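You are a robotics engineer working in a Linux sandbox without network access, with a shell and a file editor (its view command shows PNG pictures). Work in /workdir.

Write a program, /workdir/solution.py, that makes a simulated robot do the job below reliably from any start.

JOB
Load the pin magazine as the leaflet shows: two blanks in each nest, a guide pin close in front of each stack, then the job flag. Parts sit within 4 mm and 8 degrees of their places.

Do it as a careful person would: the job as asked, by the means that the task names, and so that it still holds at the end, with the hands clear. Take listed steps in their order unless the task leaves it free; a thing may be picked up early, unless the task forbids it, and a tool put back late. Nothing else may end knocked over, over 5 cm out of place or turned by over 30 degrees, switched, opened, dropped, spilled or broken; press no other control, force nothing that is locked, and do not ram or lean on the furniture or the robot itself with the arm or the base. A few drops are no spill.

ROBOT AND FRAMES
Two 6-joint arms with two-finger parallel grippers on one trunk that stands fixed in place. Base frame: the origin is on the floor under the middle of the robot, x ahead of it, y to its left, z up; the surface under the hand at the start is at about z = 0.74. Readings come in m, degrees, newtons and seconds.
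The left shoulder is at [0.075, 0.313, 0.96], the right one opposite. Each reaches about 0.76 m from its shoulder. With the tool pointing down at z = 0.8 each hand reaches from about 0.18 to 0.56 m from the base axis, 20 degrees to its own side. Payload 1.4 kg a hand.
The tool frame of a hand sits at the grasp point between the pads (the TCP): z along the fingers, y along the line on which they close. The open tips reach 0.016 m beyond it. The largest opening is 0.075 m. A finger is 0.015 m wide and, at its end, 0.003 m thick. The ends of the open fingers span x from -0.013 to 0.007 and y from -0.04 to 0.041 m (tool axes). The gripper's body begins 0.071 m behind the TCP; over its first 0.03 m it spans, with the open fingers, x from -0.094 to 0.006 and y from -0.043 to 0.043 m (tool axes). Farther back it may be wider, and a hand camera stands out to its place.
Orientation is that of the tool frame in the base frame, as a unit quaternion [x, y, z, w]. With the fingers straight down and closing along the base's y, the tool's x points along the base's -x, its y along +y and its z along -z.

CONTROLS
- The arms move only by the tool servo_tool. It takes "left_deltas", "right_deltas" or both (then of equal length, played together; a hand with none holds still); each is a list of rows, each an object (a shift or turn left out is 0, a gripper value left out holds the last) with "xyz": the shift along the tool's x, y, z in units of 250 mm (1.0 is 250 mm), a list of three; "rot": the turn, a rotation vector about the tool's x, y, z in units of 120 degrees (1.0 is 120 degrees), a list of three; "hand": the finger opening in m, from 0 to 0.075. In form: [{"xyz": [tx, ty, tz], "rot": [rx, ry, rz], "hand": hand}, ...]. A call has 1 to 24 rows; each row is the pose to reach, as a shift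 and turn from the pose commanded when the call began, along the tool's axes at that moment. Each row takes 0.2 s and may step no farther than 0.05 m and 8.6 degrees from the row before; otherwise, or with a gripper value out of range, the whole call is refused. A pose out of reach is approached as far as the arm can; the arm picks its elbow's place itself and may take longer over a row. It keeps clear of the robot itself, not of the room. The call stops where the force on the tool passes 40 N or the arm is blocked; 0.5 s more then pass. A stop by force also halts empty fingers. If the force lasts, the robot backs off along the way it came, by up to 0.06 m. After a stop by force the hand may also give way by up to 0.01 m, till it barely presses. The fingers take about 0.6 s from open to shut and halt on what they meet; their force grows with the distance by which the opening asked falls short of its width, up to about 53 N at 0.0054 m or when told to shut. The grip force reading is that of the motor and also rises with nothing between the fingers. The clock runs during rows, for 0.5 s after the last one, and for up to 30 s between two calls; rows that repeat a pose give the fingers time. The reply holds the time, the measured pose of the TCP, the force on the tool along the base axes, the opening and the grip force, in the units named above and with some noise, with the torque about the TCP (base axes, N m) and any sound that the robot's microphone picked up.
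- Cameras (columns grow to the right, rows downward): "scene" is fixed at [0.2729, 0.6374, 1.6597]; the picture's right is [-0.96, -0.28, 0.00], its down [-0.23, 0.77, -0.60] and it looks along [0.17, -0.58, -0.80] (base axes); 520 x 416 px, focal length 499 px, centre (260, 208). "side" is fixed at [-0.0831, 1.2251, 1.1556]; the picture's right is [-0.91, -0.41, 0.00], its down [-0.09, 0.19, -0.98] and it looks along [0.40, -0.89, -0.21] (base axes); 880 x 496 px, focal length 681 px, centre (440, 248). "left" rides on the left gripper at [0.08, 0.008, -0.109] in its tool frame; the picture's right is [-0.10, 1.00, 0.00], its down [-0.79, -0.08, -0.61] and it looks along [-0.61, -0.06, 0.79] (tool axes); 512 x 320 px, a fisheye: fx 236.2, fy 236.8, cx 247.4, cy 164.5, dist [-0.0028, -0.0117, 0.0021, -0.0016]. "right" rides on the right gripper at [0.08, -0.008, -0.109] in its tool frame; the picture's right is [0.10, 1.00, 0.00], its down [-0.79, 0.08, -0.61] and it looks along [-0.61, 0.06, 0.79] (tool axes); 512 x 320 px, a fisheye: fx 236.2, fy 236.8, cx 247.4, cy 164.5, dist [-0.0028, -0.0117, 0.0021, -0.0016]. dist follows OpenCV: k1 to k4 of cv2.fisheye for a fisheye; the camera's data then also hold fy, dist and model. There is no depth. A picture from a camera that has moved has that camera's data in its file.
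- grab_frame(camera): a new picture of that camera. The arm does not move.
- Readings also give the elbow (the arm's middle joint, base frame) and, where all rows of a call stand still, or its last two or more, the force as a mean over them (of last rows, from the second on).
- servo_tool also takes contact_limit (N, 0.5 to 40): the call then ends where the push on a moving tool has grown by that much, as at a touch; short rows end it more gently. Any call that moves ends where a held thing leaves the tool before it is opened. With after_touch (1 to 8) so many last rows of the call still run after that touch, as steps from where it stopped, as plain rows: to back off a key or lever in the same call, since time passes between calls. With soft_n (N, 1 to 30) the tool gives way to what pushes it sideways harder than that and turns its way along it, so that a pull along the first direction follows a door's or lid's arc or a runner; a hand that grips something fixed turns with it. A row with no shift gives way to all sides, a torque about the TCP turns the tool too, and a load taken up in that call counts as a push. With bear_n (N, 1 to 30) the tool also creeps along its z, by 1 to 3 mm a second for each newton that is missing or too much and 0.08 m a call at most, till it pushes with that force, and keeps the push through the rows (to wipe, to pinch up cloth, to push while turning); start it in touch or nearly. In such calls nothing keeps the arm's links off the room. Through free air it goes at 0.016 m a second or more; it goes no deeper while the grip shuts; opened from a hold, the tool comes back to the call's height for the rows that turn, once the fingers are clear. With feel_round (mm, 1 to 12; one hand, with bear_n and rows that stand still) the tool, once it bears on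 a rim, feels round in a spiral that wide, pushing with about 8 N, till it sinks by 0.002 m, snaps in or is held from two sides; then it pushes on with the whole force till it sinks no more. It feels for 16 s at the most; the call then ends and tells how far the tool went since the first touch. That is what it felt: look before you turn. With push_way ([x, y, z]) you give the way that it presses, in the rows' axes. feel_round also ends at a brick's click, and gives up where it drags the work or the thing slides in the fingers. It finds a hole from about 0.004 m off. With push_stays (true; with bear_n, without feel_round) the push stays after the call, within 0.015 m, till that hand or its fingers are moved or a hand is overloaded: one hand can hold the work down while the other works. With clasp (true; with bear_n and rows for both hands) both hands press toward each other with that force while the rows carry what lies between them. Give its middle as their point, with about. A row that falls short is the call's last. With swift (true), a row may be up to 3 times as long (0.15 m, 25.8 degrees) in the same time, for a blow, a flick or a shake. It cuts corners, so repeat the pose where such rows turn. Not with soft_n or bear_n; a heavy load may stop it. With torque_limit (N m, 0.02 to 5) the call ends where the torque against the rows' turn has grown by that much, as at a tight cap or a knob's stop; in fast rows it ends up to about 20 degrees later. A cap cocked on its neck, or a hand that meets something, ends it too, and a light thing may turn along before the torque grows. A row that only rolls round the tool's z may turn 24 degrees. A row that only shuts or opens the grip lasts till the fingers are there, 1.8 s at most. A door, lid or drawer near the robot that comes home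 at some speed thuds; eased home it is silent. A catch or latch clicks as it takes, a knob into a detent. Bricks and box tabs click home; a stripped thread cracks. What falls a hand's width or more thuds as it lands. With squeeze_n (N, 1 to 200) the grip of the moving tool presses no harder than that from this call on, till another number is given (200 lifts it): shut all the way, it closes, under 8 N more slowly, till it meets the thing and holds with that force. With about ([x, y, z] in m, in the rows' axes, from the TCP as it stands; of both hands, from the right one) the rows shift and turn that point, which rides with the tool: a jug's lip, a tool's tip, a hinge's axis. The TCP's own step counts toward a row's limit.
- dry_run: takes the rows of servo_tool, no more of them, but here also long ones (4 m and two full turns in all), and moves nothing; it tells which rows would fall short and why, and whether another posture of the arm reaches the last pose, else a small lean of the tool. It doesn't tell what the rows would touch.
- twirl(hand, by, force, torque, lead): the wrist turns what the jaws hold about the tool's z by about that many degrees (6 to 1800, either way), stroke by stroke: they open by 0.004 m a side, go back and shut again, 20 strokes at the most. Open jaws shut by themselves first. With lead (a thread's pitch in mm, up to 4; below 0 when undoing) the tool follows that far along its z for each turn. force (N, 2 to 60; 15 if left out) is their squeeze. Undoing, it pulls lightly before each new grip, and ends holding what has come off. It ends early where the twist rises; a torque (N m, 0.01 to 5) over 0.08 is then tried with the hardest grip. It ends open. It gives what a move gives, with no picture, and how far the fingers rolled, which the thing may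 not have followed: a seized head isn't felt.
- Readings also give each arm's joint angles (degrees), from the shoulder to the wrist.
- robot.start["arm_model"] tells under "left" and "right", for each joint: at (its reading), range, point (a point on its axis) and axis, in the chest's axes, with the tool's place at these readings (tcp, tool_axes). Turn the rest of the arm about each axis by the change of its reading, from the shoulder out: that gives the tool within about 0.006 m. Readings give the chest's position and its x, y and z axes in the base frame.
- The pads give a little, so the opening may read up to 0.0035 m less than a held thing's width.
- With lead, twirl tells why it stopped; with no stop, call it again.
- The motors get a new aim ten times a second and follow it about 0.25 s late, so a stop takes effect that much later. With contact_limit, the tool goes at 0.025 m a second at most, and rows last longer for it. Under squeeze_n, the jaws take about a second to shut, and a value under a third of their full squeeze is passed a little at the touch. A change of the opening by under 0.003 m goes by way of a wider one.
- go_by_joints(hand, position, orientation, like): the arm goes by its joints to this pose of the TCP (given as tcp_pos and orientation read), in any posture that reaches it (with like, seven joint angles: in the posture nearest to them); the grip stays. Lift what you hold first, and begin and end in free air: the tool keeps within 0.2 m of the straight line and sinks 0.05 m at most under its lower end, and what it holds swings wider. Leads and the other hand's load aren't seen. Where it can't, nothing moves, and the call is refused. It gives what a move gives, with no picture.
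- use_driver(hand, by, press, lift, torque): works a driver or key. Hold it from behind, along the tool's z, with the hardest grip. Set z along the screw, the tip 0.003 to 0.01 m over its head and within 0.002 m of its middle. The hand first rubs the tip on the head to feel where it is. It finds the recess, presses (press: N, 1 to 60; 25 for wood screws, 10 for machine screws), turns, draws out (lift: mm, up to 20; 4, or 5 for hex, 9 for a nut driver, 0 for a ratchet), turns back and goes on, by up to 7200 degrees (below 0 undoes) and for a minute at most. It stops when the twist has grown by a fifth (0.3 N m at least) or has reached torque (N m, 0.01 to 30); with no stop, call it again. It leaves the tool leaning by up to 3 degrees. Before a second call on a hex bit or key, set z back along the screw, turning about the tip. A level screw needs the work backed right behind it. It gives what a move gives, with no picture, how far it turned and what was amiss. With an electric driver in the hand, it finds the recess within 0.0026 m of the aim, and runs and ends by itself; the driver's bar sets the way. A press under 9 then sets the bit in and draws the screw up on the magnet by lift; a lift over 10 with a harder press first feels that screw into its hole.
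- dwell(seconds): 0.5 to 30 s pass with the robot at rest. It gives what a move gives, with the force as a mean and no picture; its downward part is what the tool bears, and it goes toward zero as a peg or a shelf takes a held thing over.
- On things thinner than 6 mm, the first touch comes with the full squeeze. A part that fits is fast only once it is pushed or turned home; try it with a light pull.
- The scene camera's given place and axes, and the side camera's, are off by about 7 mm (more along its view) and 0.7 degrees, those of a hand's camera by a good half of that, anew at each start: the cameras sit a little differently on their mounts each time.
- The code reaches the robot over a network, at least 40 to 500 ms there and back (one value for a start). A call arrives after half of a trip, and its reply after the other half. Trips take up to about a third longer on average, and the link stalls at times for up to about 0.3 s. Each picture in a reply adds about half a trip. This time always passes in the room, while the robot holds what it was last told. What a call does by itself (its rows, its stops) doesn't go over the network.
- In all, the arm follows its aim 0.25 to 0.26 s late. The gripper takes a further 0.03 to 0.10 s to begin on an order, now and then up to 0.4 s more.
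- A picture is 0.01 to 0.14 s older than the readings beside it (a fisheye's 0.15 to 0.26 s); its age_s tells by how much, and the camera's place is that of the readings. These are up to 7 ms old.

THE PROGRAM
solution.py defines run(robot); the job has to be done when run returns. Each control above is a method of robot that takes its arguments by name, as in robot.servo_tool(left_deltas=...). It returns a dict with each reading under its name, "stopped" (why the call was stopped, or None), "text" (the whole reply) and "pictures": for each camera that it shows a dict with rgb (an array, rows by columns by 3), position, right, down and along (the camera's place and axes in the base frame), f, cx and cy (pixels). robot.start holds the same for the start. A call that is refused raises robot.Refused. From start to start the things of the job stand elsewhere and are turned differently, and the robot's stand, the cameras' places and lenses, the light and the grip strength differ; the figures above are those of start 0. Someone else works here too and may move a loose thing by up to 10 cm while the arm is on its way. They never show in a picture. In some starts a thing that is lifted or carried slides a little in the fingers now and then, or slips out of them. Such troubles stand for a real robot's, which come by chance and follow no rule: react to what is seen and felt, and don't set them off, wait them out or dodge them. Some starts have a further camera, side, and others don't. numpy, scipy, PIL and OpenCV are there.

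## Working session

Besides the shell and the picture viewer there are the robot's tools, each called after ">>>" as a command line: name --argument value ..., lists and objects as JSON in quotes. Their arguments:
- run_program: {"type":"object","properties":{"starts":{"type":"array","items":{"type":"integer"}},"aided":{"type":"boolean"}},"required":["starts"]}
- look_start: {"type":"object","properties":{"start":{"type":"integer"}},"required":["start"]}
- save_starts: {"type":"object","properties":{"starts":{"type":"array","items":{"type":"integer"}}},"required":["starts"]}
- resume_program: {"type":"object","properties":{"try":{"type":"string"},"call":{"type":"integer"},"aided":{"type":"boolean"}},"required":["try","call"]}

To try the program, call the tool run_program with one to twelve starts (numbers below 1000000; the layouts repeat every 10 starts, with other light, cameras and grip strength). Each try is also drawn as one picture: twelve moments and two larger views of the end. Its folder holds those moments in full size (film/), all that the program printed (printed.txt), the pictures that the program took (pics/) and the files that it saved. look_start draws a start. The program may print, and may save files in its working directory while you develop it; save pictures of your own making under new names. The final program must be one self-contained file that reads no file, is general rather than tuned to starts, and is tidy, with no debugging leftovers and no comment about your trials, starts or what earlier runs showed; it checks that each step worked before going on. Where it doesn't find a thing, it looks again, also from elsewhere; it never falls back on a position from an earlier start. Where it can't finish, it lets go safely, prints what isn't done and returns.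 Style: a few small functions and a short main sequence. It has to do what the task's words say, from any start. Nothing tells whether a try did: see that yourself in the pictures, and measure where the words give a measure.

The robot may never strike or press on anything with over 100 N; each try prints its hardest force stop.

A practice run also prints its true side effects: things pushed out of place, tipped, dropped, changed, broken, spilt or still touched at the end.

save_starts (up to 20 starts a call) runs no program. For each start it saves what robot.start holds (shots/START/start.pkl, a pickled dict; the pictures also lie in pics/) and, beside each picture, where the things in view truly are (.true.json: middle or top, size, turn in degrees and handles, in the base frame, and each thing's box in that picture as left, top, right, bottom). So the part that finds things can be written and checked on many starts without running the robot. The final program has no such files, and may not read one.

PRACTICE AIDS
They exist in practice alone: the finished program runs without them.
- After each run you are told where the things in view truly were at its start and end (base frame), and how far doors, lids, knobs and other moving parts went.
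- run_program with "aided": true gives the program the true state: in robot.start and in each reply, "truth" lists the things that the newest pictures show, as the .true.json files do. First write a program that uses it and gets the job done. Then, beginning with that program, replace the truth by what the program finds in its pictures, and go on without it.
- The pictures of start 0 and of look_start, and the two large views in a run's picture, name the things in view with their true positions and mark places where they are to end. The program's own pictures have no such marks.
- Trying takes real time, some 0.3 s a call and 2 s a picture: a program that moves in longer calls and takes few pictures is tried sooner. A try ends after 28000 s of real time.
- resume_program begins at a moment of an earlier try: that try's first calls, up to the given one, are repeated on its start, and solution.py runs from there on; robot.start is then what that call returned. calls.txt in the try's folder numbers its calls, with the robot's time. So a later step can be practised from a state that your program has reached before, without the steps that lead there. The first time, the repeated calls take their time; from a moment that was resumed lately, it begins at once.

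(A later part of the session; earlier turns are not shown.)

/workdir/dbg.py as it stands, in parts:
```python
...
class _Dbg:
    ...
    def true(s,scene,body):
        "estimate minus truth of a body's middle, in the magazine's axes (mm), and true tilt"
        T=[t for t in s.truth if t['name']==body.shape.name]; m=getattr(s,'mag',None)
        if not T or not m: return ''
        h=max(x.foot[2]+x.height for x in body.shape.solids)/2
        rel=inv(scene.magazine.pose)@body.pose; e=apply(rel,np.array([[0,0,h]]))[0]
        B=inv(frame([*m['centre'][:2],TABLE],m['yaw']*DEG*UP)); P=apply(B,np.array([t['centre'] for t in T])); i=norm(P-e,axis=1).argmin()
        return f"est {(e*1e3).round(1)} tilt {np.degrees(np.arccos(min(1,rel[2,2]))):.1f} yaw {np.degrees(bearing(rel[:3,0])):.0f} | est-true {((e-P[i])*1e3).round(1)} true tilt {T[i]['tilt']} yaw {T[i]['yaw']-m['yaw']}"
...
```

```bash
cd /workdir && cat build.py dbg.py ts.py kin.py lib1.py; cat solution.py | head -150
```

```text
import glob,sys
src=''.join(open(f).read() for f in sorted(glob.glob('/workdir/src/*.py')))
dev=src+'\n'+open('/workdir/dbg.py').read()
open('/workdir/dev.py','w').write(dev)
mode=sys.argv[1] if len(sys.argv)>1 else 'none'
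if mode=='final':
    open('/workdir/solution.py','w').write(''.join(l for l in src.splitlines(True) if not l.rstrip().endswith('#D')).rstrip()+'\n')
elif mode!='none':
    extra=open(mode).read() if mode!='dev' else ''
    open('/workdir/solution.py','w').write(dev+extra+'''
_run=run
def run(robot):
    import contextlib,traceback
    r=Recorder(robot); t=_tm.process_time()
    with open('out.txt','w') as f, contextlib.redirect_stdout(f):
        try: _run(r)
        except Exception: print(traceback.format_exc())
        finally: DBG('cpu',round(_tm.process_time()-t)); r.save()
    print(''.join(l for l in open('out.txt') if not l.startswith(('[','      see')))[-600:])
''')
# ---- development harness (never part of the final file)
import pickle as _pk, time as _tm
class _Dbg:
    def __init__(s): s.views=[]; s.quiet=False; s.truth=[]; s.n=0; s.keep=False; s.line=[]; s.cands=[]
    def match(s,view,body,pixels,normals,gaps,strength,misses,share,surprise,least):
        name=body.shape.name if getattr(body,'shape',None) else 'fingers'
        ok=share>=least and surprise<=7
        s.line.append(f"{name[:2]}{'' if ok else '!'}{share:.2f}/{surprise:.1f}/{len(gaps)}")
        if s.keep:
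            if not hasattr(view,'marks'): view.marks=[]; view.n=s.n; s.views.append(view)
            view.marks.append((pixels+normals*(gaps-misses)[:,None],(strength>.25)&(abs(misses)<1),ok))
    def cand(s,*a): s.cands.append(a)
    def __call__(s,*a):
        if not s.quiet:
            with np.printoptions(precision=1,suppress=True,linewidth=200):
                if s.line: print('      see',' '.join(s.line))
                print(f'[{s.n}]',*a)
        s.line=[]
    def true(s,scene,body):
        "estimate minus truth of a body's middle, in the magazine's axes (mm), and true tilt"
        T=[t for t in s.truth if t['name']==body.shape.name]; m=getattr(s,'mag',None)
        if not T or not m: return ''
        h=max(x.foot[2]+x.height for x in body.shape.solids)/2
        rel=inv(scene.magazine.pose)@body.pose; e=apply(rel,np.array([[0,0,h]]))[0]
        B=inv(frame([*m['centre'][:2],TABLE],m['yaw']*DEG*UP)); P=apply(B,np.array([t['centre'] for t in T])); i=norm(P-e,axis=1).argmin()
        return f"est {(e*1e3).round(1)} tilt {np.degrees(np.arccos(min(1,rel[2,2]))):.1f} yaw {np.degrees(bearing(rel[:3,0])):.0f} | est-true {((e-P[i])*1e3).round(1)} true tilt {T[i]['tilt']} yaw {T[i]['yaw']-m['yaw']}"
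    def draw(s,view,k=2):
        im=cv2.resize(np.uint8(255*np.clip(view.image/255,0,1)**.8),None,fx=k,fy=k,interpolation=cv2.INTER_CUBIC)
        for px,good,ok in view.marks:
            for u,g in zip(px,good):
                u=np.clip((u+.5)*k-.5,-9,9999).round().astype(int); cv2.rectangle(im,tuple(u),tuple(u+(k>1.4)),((0,255,0) if ok else (0,200,255)) if g else (255,0,0),-1)
        if view.opening is not None: im=im[::-1,::-1].copy()
        cv2.putText(im,str(view.n),(5,25),0,.8,(255,0,0),2); return im
DBG=_Dbg()
class Recorder:
    def __init__(s,r): s.r=r; s.start=r.start; s.Refused=r.Refused; s.log=[]; s.note(r.start)
    def note(s,a):
        if a.get('truth'):
            DBG.truth=a['truth']
            for t in a['truth']:
                if 'maga' in t['name']: DBG.mag=t
    def __getattr__(s,n):
        def f(**k):
            a=getattr(s.r,n)(**k); s.log.append((n,k,a)); DBG.n+=1; s.note(a)
            odd={x:y for x,y in a.items() if y and not x.startswith(('left_','right_','chest','left joints','right joints')) and x not in('text','time','truth','pictures','taken')}
            if odd: DBG('REPLY',odd)
            return a
        return f
    def save(s): _pk.dump((s.start,s.log),open('rec.pkl','wb'))
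from dev import *
import pickle,json,sys,time
class R:
    def grab_frame(s,camera): return s.start
cam=sys.argv[2] if len(sys.argv)>2 else 'scene'
DBG.keep=True
for s in eval(sys.argv[1]):
    r=R(); r.start=pickle.load(open(f'shots/{s}/start.pkl','rb')); sc=Scene(r); t0=time.time(); DBG.n=s; DBG.line=[]; DBG.cands=[]
    th=json.load(open(f'shots/{s}/pics/000_{cam}.true.json'))['things']
    ok=sc.survey(sc.fixed_view(cam)); o=[]
    for b in sc.bodies:
        if b.shape is PIN: continue
        t=min(th,key=lambda t:norm(t['centre'][:2]-b.pose[:2,3])+.015*(b.shape.name not in t['name'])); e=norm(t['centre'][:2]-b.pose[:2,3])
        dy=0 if 'blank' in t['name'] else wrapped(bearing(b.pose[:3,0])-t['yaw']*DEG)/DEG
        if b.shape.name not in t['name'] or e>.045 or abs(dy)>4: o.append(f"{b.shape.name}->{t['name']} {e*1e3:.0f} {dy:.0f}")
    if o or not ok: print(s,ok,len(sc.bodies),len(th),bool(sc.magazine),bool(sc.rack),o,' '.join(DBG.line[:4]),round(time.time()-t0,1))
    if len(DBG.views)>6: DBG.views.pop()
ims=[cv2.resize(DBG.draw(v,1),(520,416)) for v in DBG.views[:6]]; ims+=[ims[0]*0]*(6-len(ims))
cv2.imwrite('v/a.png',np.vstack([np.hstack(ims[:3]),np.hstack(ims[3:])])[:,:,::-1])
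import numpy as np
from scipy.spatial.transform import Rotation as Rot
import cv2
def rod(w): return cv2.Rodrigues(np.asarray(w,float))[0]
def logr(R): return cv2.Rodrigues(R)[0].ravel()
class Kin:
    def __init__(s,start,side):
        m=start['arm_model'][side]; s.use=[0,1,3,4,5,6]
        C=np.array(start['chest axes']).T; c=np.array(start['chest position'])
        s.at=np.radians(m['at'])[s.use]; s.lim=np.radians(m['range'])[s.use]
        s.pt=np.array(m['point'])[s.use]@C.T+c; ax=np.array(m['axis'])[s.use]@C.T
        s.ax=ax/np.linalg.norm(ax,axis=1)[:,None]
        s.p0=C@m['tcp']+c; s.R0=Rot.from_matrix(C@np.array(m['tool_axes']).T).as_matrix()
    def fk(s,q):
        R=np.eye(3); t=np.zeros(3); A=[];P=[]
        for a,p,d in zip(s.ax,s.pt,q-s.at):
            A.append(R@a); P.append(R@p+t)
            Q=rod(a*d); t=t+R@(p-Q@p); R=R@Q
        p=R@s.p0+t; A=np.array(A);P=np.array(P)
        return p,R@s.R0,np.vstack([np.cross(A,p-P).T,A.T]),P
    def ik(s,p,R,q=None,margin=0.02):
        q=s.at.copy() if q is None else q.copy()
        for i in range(40):
            pp,RR,J,_=s.fk(q); e=np.r_[p-pp,logr(R@RR.T)]
            if np.abs(e).max()<1e-5: break
            d=np.linalg.solve(J.T@J+1e-5*np.eye(6),J.T@e)
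            d*=min(1,.4/np.abs(d).max())
            q=np.clip(q+d,s.lim[:,0]+margin,s.lim[:,1]-margin)
        return q,np.abs(e).max()<1e-3
import pickle
DOWN=np.diag([-1.,1,-1])
def Rz(a): return Rot.from_euler('z',a,degrees=True).as_matrix()
def Ry(a): return Rot.from_euler('y',a,degrees=True).as_matrix()
def tool(yaw,pitch=0): return Rz(yaw)@Ry(-pitch)@DOWN
LOG=[]
class Arm:
    def __init__(s,robot,side):
        s.r=robot; s.side=side; s.last=robot.start; s.k=Kin(robot.start,side)
        s.p=s.pos.copy(); s.R=s.rot.copy()
    @property
    def pos(s): return np.array(s.last[s.side+'_tcp_pos'])
    @property
    def q(s): return np.radians(s.last[s.side+'_joint angles'])[s.k.use]
    @property
    def rot(s): return Rot.from_quat(s.last[s.side+'_orientation']).as_matrix()
    def send(s,poses,hand=None,**kw):
        rows=[dict(xyz=list(s.R.T@(p-s.p)/.25),rot=list(np.degrees(logr(s.R.T@R))/120)) for p,R in poses]
        if hand is not None:
            for r in rows: r['hand']=hand
        s.last=s.r.servo_tool(**{s.side+'_deltas':rows},**kw)
        s.p,s.R=poses[-1]
        e=np.degrees(logr(s.rot@s.R.T))
        print('mv',s.side[0],'t',s.last['time'],'cmd',s.p.round(4),'err',((s.pos-s.p)*1000).round(1),e.round(1),'F',s.last[s.side+'_ft_force'],'op',s.last[s.side+'_opening'],s.last['stopped'],[(k,v) for k,v in s.last.items() if 'reach' in k])
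    def move(s,p=None,R=None,hand=None,step=0.04,hold=0,**kw):
        p=s.p if p is None else np.array(p,float); R=s.R if R is None else R
        w=logr(s.R.T@R); n=max(1,int(np.ceil(max(np.linalg.norm(p-s.p)/step,np.degrees(np.linalg.norm(w))/8))))
        P=[(s.p+(p-s.p)*k/n,s.R@rod(w*k/n)) for k in list(range(1,n+1))+[n]*hold]
        for i in range(0,len(P),24): s.send(P[i:i+24],hand,**kw)
    def go(s,p,R,hand=None,hold=1):
        q0,_=s.k.ik(s.p,s.R,s.q); q1,ok=s.k.ik(np.array(p,float),R,q0)
        if not ok: print('unreachable',p); return False
        n=1
        while True:
            P=[s.k.fk(q0+(q1-q0)*k/n)[:2] for k in range(n+1)]
            if all(np.linalg.norm(a[0]-b[0])<.04 and np.linalg.norm(logr(a[1].T@b[1]))<.135 for a,b in zip(P,P[1:])): break
            n+=1
        P=P[1:]+P[-1:]*hold
        for i in range(0,len(P),24): s.send(P[i:i+24],hand)
        return True
    def look(s,tag='',cam=None):
        r=s.r.grab_frame(camera=cam or s.side); LOG.append((tag,r,s.last)); return r
def save(): pickle.dump(LOG,open('log.pkl','wb'))
import numpy as np
from scipy.spatial.transform import Rotation as Rot
import cv2
def rod(w): return cv2.Rodrigues(np.asarray(w,float))[0]
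def logr(R): return cv2.Rodrigues(R)[0].ravel()
class Kin:
    def __init__(s,start,side):
        m=start['arm_model'][side]; s.use=[0,1,3,4,5,6]
        C=np.array(start['chest axes']).T; c=np.array(start['chest position'])
        s.at=np.radians(m['at'])[s.use]; s.lim=np.radians(m['range'])[s.use]
        s.pt=np.array(m['point'])[s.use]@C.T+c; ax=np.array(m['axis'])[s.use]@C.T
        s.ax=ax/np.linalg.norm(ax,axis=1)[:,None]
        s.p0=C@m['tcp']+c; s.R0=Rot.from_matrix(C@np.array(m['tool_axes']).T).as_matrix()
    def fk(s,q):
        R=np.eye(3); t=np.zeros(3); A=[];P=[]
        for a,p,d in zip(s.ax,s.pt,q-s.at):
            A.append(R@a); P.append(R@p+t)
            Q=rod(a*d); t=t+R@(p-Q@p); R=R@Q
        p=R@s.p0+t; A=np.array(A);P=np.array(P)
        return p,R@s.R0,np.vstack([np.cross(A,p-P).T,A.T]),P
    def ik(s,p,R,q=None,margin=0.02):
        q=s.at.copy() if q is None else q.copy()
        for i in range(40):
            pp,RR,J,_=s.fk(q); e=np.r_[p-pp,logr(R@RR.T)]
            if np.abs(e).max()<1e-5: break
            d=np.linalg.solve(J.T@J+1e-5*np.eye(6),J.T@e)
            d*=min(1,.4/np.abs(d).max())
            q=np.clip(q+d,s.lim[:,0]+margin,s.lim[:,1]-margin)
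        return q,np.abs(e).max()<1e-3
import pickle
DOWN=np.diag([-1.,1,-1])
def Rz(a): return Rot.from_euler('z',a,degrees=True).as_matrix()
def Ry(a): return Rot.from_euler('y',a,degrees=True).as_matrix()
def tool(yaw,pitch=0): return Rz(yaw)@Ry(-pitch)@DOWN
LOG=[]
class Arm:
    def __init__(s,robot,side):
        s.r=robot; s.side=side; s.last=robot.start; s.k=Kin(robot.start,side)
        s.p=s.pos.copy(); s.R=s.rot.copy()
    @property
    def pos(s): return np.array(s.last[s.side+'_tcp_pos'])
    @property
    def q(s): return np.radians(s.last[s.side+'_joint angles'])[s.k.use]
    @property
    def rot(s): return Rot.from_quat(s.last[s.side+'_orientation']).as_matrix()
    def send(s,poses,hand=None,**kw):
        rows=[dict(xyz=list(s.R.T@(p-s.p)/.25),rot=list(np.degrees(logr(s.R.T@R))/120)) for p,R in poses]
        if hand is not None:
            for r in rows: r['hand']=hand
        s.last=s.r.servo_tool(**{s.side+'_deltas':rows},**kw)
        s.p,s.R=poses[-1]
        e=np.degrees(logr(s.rot@s.R.T))
        print('mv',s.side[0],'t',s.last['time'],'cmd',s.p.round(4),'err',((s.pos-s.p)*1000).round(1),e.round(1),'F',s.last[s.side+'_ft_force'],'op',s.last[s.side+'_opening'],s.last['stopped'],[(k,v) for k,v in s.last.items() if 'reach' in k])
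    def move(s,p=None,R=None,hand=None,step=0.04,hold=0,**kw):
        p=s.p if p is None else np.array(p,float); R=s.R if R is None else R
        w=logr(s.R.T@R); n=max(1,int(np.ceil(max(np.linalg.norm(p-s.p)/step,np.degrees(np.linalg.norm(w))/8))))
        P=[(s.p+(p-s.p)*k/n,s.R@rod(w*k/n)) for k in list(range(1,n+1))+[n]*hold]
        for i in range(0,len(P),24): s.send(P[i:i+24],hand,**kw)
    def go(s,p,R,hand=None,hold=1):
        q0,_=s.k.ik(s.p,s.R,s.q); q1,ok=s.k.ik(np.array(p,float),R,q0)
        if not ok: print('unreachable',p); return False
        n=1
        while True:
            P=[s.k.fk(q0+(q1-q0)*k/n)[:2] for k in range(n+1)]
            if all(np.linalg.norm(a[0]-b[0])<.04 and np.linalg.norm(logr(a[1].T@b[1]))<.135 for a,b in zip(P,P[1:])): break
            n+=1
        P=P[1:]+P[-1:]*hold
        for i in range(0,len(P),24): s.send(P[i:i+24],hand)
        return True
    def look(s,tag='',cam=None):
        r=s.r.grab_frame(camera=cam or s.side); LOG.append((tag,r,s.last)); return r
def save(): pickle.dump(LOG,open('log.pkl','wb'))
import io,contextlib
def run(robot):
  with contextlib.redirect_stdout(io.StringIO()):
    rng=np.random.default_rng(1)
    T={t['name']:t for t in robot.start['truth']}
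    m=T['pin magazine']; c=np.array(m['centre'])
    A={s:Arm(robot,s) for s in('left','right')}
    park=lambda a:a.go([.22,.52*(1 if a.side=='left' else -1),.96],tool(0))
    park(A['left']); park(A['right'])
    fr=[]
    for side,a in A.items():
        b=a.k.pt[0]; n=0
        while n<22:
            t=c+Rz(m['yaw'])@[rng.uniform(-.14,.14),0,0]
            if side=='left' and n>=17: t=np.array(T['pin rack']['centre'])
            az=np.degrees(np.arctan2(t[1]-b[1],t[0]-b[0]))
            R=Rz(az)@Ry(-rng.uniform(0,50))@Rz(rng.uniform(-60,60))@DOWN
            d=R@[-.5+rng.uniform(0,.4),0,.8]
            p=t.copy(); p[2]=.78
            cam=p-d/np.linalg.norm(d)*rng.uniform(.18,.32)
            p=cam-R@[.08,0,-.109]
            if p[2]<.895 or cam[2]<.89 or not a.k.ik(p,R,a.q,.08)[1]: continue
            a.go(p,R,hand=[.075,.05,.036,.012][n%4],hold=3); a.look(side); n+=1
        a.go(b*[1,1,0]+[.5,0,.92],tool(0,30))
        q=a.k.ik(a.p,a.R,a.q)[0]
        for dq in [.3]*6+[-.3]*10+[.15]*16+[0]*3:
            q=q+np.radians(dq)*np.array([.6,.6,.6,1,1,1]); a.send([a.k.fk(q)[:2]]); fr.append((side,q,a.last))
        park(a)
    pickle.dump(fr,open('fr.pkl','wb')); pickle.dump(robot.start,open('start.pkl','wb'))
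    save()
```

View /workdir/start0/pics/000_scene.png

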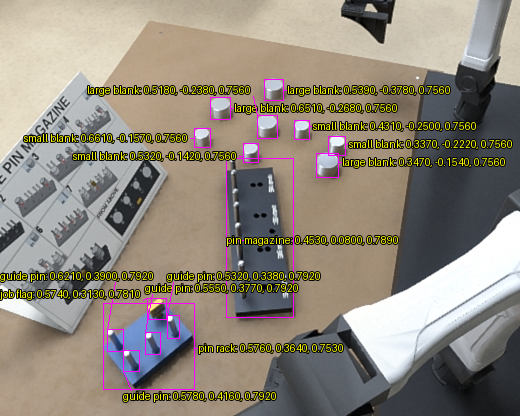

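View /workdir/start0/pics/000_side.png

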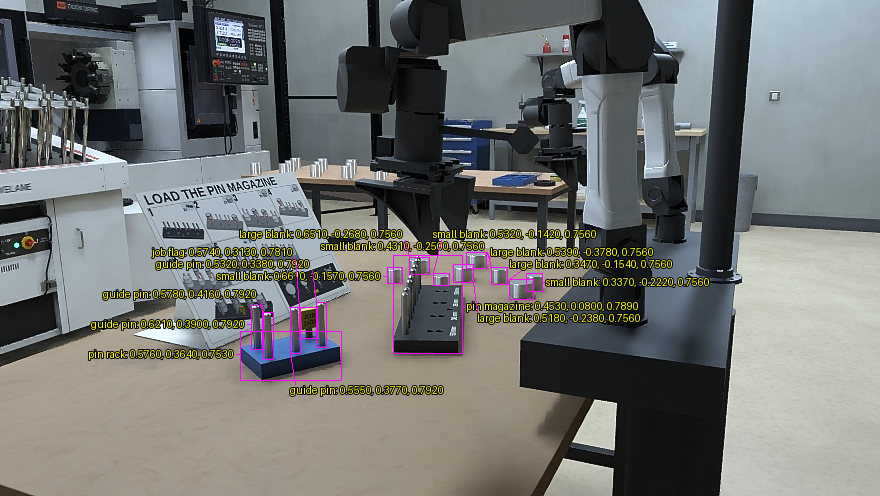

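```bash
cd /workdir && ls v runs runs/005_start0 pics; python -c "
import json,pickle
d=json.load(open('shots/0/pics/000_scene.true.json'))
for k,v in d.items():
    if k!='things': print(k,v)
for t in d['things']: print(t)
s=pickle.load(open('shots/0/start.pkl','rb'))
print(s.keys()); print(s['arm_model']); print(s['text'][:1500])
l=pickle.load(open('runs/005_start0/log.pkl','rb'))
print({k:v for k,v in l[0][2].items() if k!='truth'}); print({k:v for k,v in l[0][1].items() if k not in('truth','pictures')}); print({k:v for k,v in l[0][1]['pictures']['left'].items() if k!='rgb'})
"
```

```text
pics:

runs:
002_start1
003_start0
004_start0
005_start0
005_start11
005_start13
005_start6

runs/005_start0:
calls.txt
film
film.png
fr.pkl
log.pkl
pics
printed.txt
solution.py
start.pkl

v:
a.png
m0.png
m12.png
m18.png
m6.png
s.png
time_s 0.0
{'name': 'pin magazine', 'centre': [0.453, 0.08, 0.789], 'size': [0.356, 0.11, 0.098], 'yaw': -69.0, 'tilt': 0, 'foot_top_z': [0.74, 0.838], 'box': [226, 158, 293, 317]}
{'name': 'large blank', 'centre': [0.347, -0.154, 0.756], 'size': [0.05, 0.05, 0.032], 'yaw': -89.0, 'tilt': 0, 'foot_top_z': [0.74, 0.772], 'box': [316, 153, 338, 177]}
{'name': 'large blank', 'centre': [0.539, -0.378, 0.756], 'size': [0.05, 0.05, 0.032], 'yaw': 132.0, 'tilt': 0, 'foot_top_z': [0.74, 0.772], 'box': [264, 79, 283, 100]}
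{'name': 'small blank', 'centre': [0.431, -0.25, 0.756], 'size': [0.036, 0.036, 0.032], 'yaw': -41.0, 'tilt': 0, 'foot_top_z': [0.74, 0.772], 'box': [294, 120, 309, 139]}
{'name': 'small blank', 'centre': [0.661, -0.157, 0.756], 'size': [0.036, 0.036, 0.032], 'yaw': 79.0, 'tilt': 0, 'foot_top_z': [0.74, 0.772], 'box': [194, 128, 210, 147]}
{'name': 'small blank', 'centre': [0.532, -0.142, 0.756], 'size': [0.036, 0.036, 0.032], 'yaw': 10.0, 'tilt': 0, 'foot_top_z': [0.74, 0.772], 'box': [243, 143, 258, 162]}
{'name': 'small blank', 'centre': [0.337, -0.222, 0.756], 'size': [0.036, 0.036, 0.032], 'yaw': -26.0, 'tilt': 0, 'foot_top_z': [0.74, 0.772], 'box': [328, 136, 345, 155]}
{'name': 'large blank', 'centre': [0.651, -0.268, 0.756], 'size': [0.05, 0.05, 0.032], 'yaw': -142.0, 'tilt': 0, 'foot_top_z': [0.74, 0.772], 'box': [210, 97, 230, 119]}
{'name': 'large blank', 'centre': [0.518, -0.238, 0.756], 'size': [0.05, 0.05, 0.032], 'yaw': 46.0, 'tilt': 0, 'foot_top_z': [0.74, 0.772], 'box': [257, 115, 277, 138]}
{'name': 'guide pin', 'centre': [0.578, 0.416, 0.792], 'size': [0.012, 0.012, 0.092], 'yaw': -121.0, 'tilt': 0, 'foot_top_z': [0.746, 0.838], 'box': [123, 350, 139, 371]}
{'name': 'guide pin', 'centre': [0.555, 0.377, 0.792], 'size': [0.012, 0.012, 0.092], 'yaw': -121.0, 'tilt': 0, 'foot_top_z': [0.746, 0.838], 'box': [145, 332, 160, 354]}
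{'name': 'guide pin', 'centre': [0.532, 0.338, 0.792], 'size': [0.012, 0.012, 0.092], 'yaw': -121.0, 'tilt': 0, 'foot_top_z': [0.746, 0.838], 'box': [167, 315, 179, 338]}
{'name': 'guide pin', 'centre': [0.621, 0.39, 0.792], 'size': [0.012, 0.012, 0.092], 'yaw': -121.0, 'tilt': 0, 'foot_top_z': [0.746, 0.838], 'box': [107, 329, 123, 351]}
{'name': 'job flag', 'centre': [0.574, 0.313, 0.781], 'size': [0.03, 0.012, 0.07], 'yaw': -121.0, 'tilt': 0, 'foot_top_z': [0.746, 0.816], 'box': [147, 298, 166, 319]}
{'name': 'pin rack', 'centre': [0.576, 0.364, 0.753], 'size': [0.134, 0.094, 0.026], 'yaw': -121.0, 'tilt': 0, 'foot_top_z': [0.74, 0.766], 'box': [103, 303, 194, 389]}
dict_keys(['stopped', 'text', 'time', 'left_tcp_pos', 'left_orientation', 'left_ft_force', 'left_wrist_torque', 'left_opening', 'left_gripper_force', 'left_joint angles', 'left_elbow', 'right_tcp_pos', 'right_orientation', 'right_ft_force', 'right_wrist_torque', 'right_opening', 'right_gripper_force', 'right_joint angles', 'right_elbow', 'chest position', 'chest axes', 'pictures', 'arm_model'])
{'left': {'at': [-41.62, 3.87, 0.0, 95.5, 80.17, 90.86, -41.38], 'range': [[-148.0, 173.0], [-88.0, 118.0], [0.0, 0.0], [2.0, 175.0], [-88.0, 88.0], [2.0, 178.0], [-118.0, 118.0]], 'point': [[0.06, 0.3, -0.0409], [0.075, 0.3133, 0.0], [0.075, 0.3133, 0.0], [0.0883, 0.3251, 0.2634], [0.2763, 0.4921, 0.2827], [0.3063, 0.5188, 0.209], [0.2766, 0.4931, 0.1734]], 'axis': [[0.0, 0.0, -1.0], [-0.6642, 0.7476, 0.0], [0.0, 0.0, 0.0], [-0.6642, 0.7476, 0.0], [-0.6642, 0.7476, 0.0], [0.7476, 0.6641, 0.0079], [0.004, -0.0165, 0.9999]], 'slides': [False, False, False, False, False, False, False], 'tcp': [0.2321, 0.4951, 0.0426], 'tool_axes': [[-1.0, -0.0042, 0.0039], [-0.0041, 0.9999, 0.0165], [-0.004, 0.0165, -0.9999]]}, 'right':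 {'at': [-24.51, 5.83, 0.0, 102.3, 72.12, 90.81, -24.38], 'range': [[-148.0, 173.0], [-88.0, 118.0], [0.0, 0.0], [2.0, 175.0], [-88.0, 88.0], [2.0, 178.0], [-118.0, 118.0]], 'point': [[0.06, -0.3, -0.0409], [0.0782, -0.3083, 0.0], [0.0782, -0.3083, 0.0], [0.1026, -0.3194, 0.2626], [0.3315, -0.4237, 0.2434], [0.3671, -0.44, 0.1693], [0.3308, -0.424, 0.1341]], 'axis': [[0.0, 0.0, 1.0], [0.4148, 0.9099, 0.0], [0.0, 0.0, 0.0], [0.4148, 0.9099, 0.0], [0.4148, 0.9099, 0.0], [-0.9099, 0.4148, 0.0044], [-0.0098, -0.0111, -0.9999]], 'slides': [False, False, False, False, False, False, False], 'tcp': [0.2855, -0.4254, 0.0036], 'tool_axes': [[-1.0, 0.0024, 0.0098], [0.0023, 0.9999, -0.0111], [-0.0098, -0.0111, -0.9999]]}}
time: 0.0
left_tcp_pos: [0.2323, 0.495, 1.0026]
left_orientation: [-0.002, 1.0, 0.008, -0.002]
left_ft_force: [0.8, 0.9, -0.4]
left_wrist_torque: [0.02, -0.02, 0.03]
left_opening: 0.0751
left_gripper_force: 0.1
left_joint angles: [-41.6, 3.9, 0.0, 95.5, 80.2, 90.9, -41.4]
left_elbow: [0.0879, 0.3249, 1.2227]
right_tcp_pos: [0.2854, -0.4255, 0.9635]
right_orientation: [0.001, 1.0, -0.005, -0.005]
right_ft_force: [0.1, 0.7, 0.2]
right_wrist_torque: [0.0, -0.01, 0.0]
right_opening: 0.0751
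right_gripper_force: 0.1
right_joint angles: [-24.5, 5.8, 0.0, 102.3, 72.1, 90.8, -24.4]
right_elbow: [0.1031, -0.319, 1.2231]
chest position: [0.0001, -0.0001, 0.9599]
chest axes: [[1.0, -0.0002, 0.0], [0.0002, 1.0, 0.0], [0.0, 0.0, 1.0]]
{'stopped': None, 'text': "time: 6.5\nleft_tcp_pos: [0.3847, 0.122, 0.9059]\nleft_orientation: [0.491, 0.838, -0.015, 0.238]\nleft_ft_force: [-0.4, 1.0, 2.0]\nleft_mean force: [0.3, -0.01, 1.56]\nleft_wrist_torque: [0.04, 0.05, -0.01]\nleft_opening: 0.0751\nleft_gripper_force: 0.1\nleft_joint angles: [31.6, 7.6, 0.0, 115.8, 29.1, 88.9, -28.9]\nleft_elbow: [0.1072, 0.271, 1.2218]\nright_tcp_pos: [0.2205, -0.5197, 0.9608]\nright_orientation: [0.003, 1.0, -0.001, -0.003]\nright_ft_force: [0.8, -0.8, 0.4]\nright_mean force: [1.66, -1.17, 0.91]\nright_wrist_torque: [0.01, 0.01, -0.03]\nright_opening: 0.0751\nright_gripper_force: 0.1\nright_joint angles: [-46.8, 6.4, 0.0, 102.2, 71.5, 90.4, -46.5]\nright_elbow: [0.0942, -0.336, 1.222]\nleft joints allow a turn about the tool's z of: [90.0, -150.0]\nchest position: [0.0001, -0.0001, 0.9599]\nchest axes: [[1.0, 0.0, 0.0], [0.0, 1.0, 0.0], [0.0, 0.0, 1.0]]", 'time': 6.5, 'left_tcp_pos': [0.3847, 0.122, 0.9059], 'left_orientation': [0.491, 0.838, -0.015, 0.238], 'left_ft_force': [-0.4, 1.0, 2.0], 'left_mean force': [0.3, -0.01, 1.56], 'left_wrist_torque': [0.04, 0.05, -0.01], 'left_opening': 0.0751, 'left_gripper_force': 0.1, 'left_joint angles': [31.6, 7.6, 0.0, 115.8, 29.1, 88.9, -28.9], 'left_elbow': [0.1072, 0.271, 1.2218], 'right_tcp_pos': [0.2205, -0.5197, 0.9608], 'right_orientation': [0.003, 1.0, -0.001, -0.003], 'right_ft_force': [0.8, -0.8, 0.4], 'right_mean force': [1.66, -1.17, 0.91], 'right_wrist_torque': [0.01, 0.01, -0.03], 'right_opening': 0.0751, 'right_gripper_force': 0.1, 'right_joint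 angles': [-46.8, 6.4, 0.0, 102.2, 71.5, 90.4, -46.5], 'right_elbow': [0.0942, -0.336, 1.222], "left joints allow a turn about the tool's z of": [90.0, -150.0], 'chest position': [0.0001, -0.0001, 0.9599], 'chest axes': [[1.0, 0.0, 0.0], [0.0, 1.0, 0.0], [0.0, 0.0, 1.0]], 'pictures': {}}
{'stopped': None, 'text': 'taken', 'taken': ''}
{'position': array([0.3169, 0.2209, 0.9712]), 'right': array([0.8655, 0.4358, 0.2468]), 'down': array([ 0.0209, -0.5238,  0.8515]), 'along': array([ 0.5004, -0.7319, -0.4625]), 'f': 236.2, 'cx': 247.4, 'cy': 164.5, 'fy': 236.8, 'dist': array([-0.0028, -0.0117,  0.0021, -0.0016]), 'model': 'fisheye', 'age_s': 0.235}
```

```bash
cd /workdir && cat > lay.py <<'E'
import json,numpy as np,glob
def things(s):
    T={}
    for f in sorted(glob.glob(f'/workdir/shots/{s}/pics/*.true.json')):
        for t in json.load(open(f))['things']: T[(t['name'],tuple(t['centre']))]=t
    return list(T.values())
if __name__=='__main__':
    import cv2
    ims=[]
    for s in range(10):
        im=np.full((400,520,3),255,np.uint8)
        P=lambda p:(int(260-p[1]*400),int(390-p[0]*400))
        for k in (0,10,20,30,40,50):
          for t in things(s+k):
            c=np.array(t['centre'][:2]); a=np.radians(t['yaw']); R=np.array([[np.cos(a),-np.sin(a)],[np.sin(a),np.cos(a)]]); col=(0,0,0) if k==0 else (200,200,200)
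            if 'blank' in t['name'] or 'guide' in t['name']: cv2.circle(im,P(c),int(t['size'][0]*200),col,1)
            else:
                cv2.polylines(im,[np.array([P(c+R@(np.array(t['size'][:2])/2*v)) for v in [(1,1),(1,-1),(-1,-1),(-1,1)]])],True,col)
                if 'maga' in t['name'] and k==0:
                    for x in (-129,-43,43,129):
                        for d in(-17,17): cv2.circle(im,P(c+R@[(x+d)/1e3,.0368]),2,(0,0,255),-1)
        for y in(.3,-.3):
            for r in(.48,.61,.72): cv2.circle(im,P((.06,y)),int(r*400),(255,160,0) if y>0 else (0,180,0),1)
        cv2.putText(im,str(s),(5,30),0,1,(0,0,0),2); ims.append(im)
    ims+=[ims[0]*0]*2
    cv2.imwrite('v/a.png',np.vstack([np.hstack(ims[i:i+4]) for i in (0,4,8)]))
E
python lay.py
```

```text
(no output)
```

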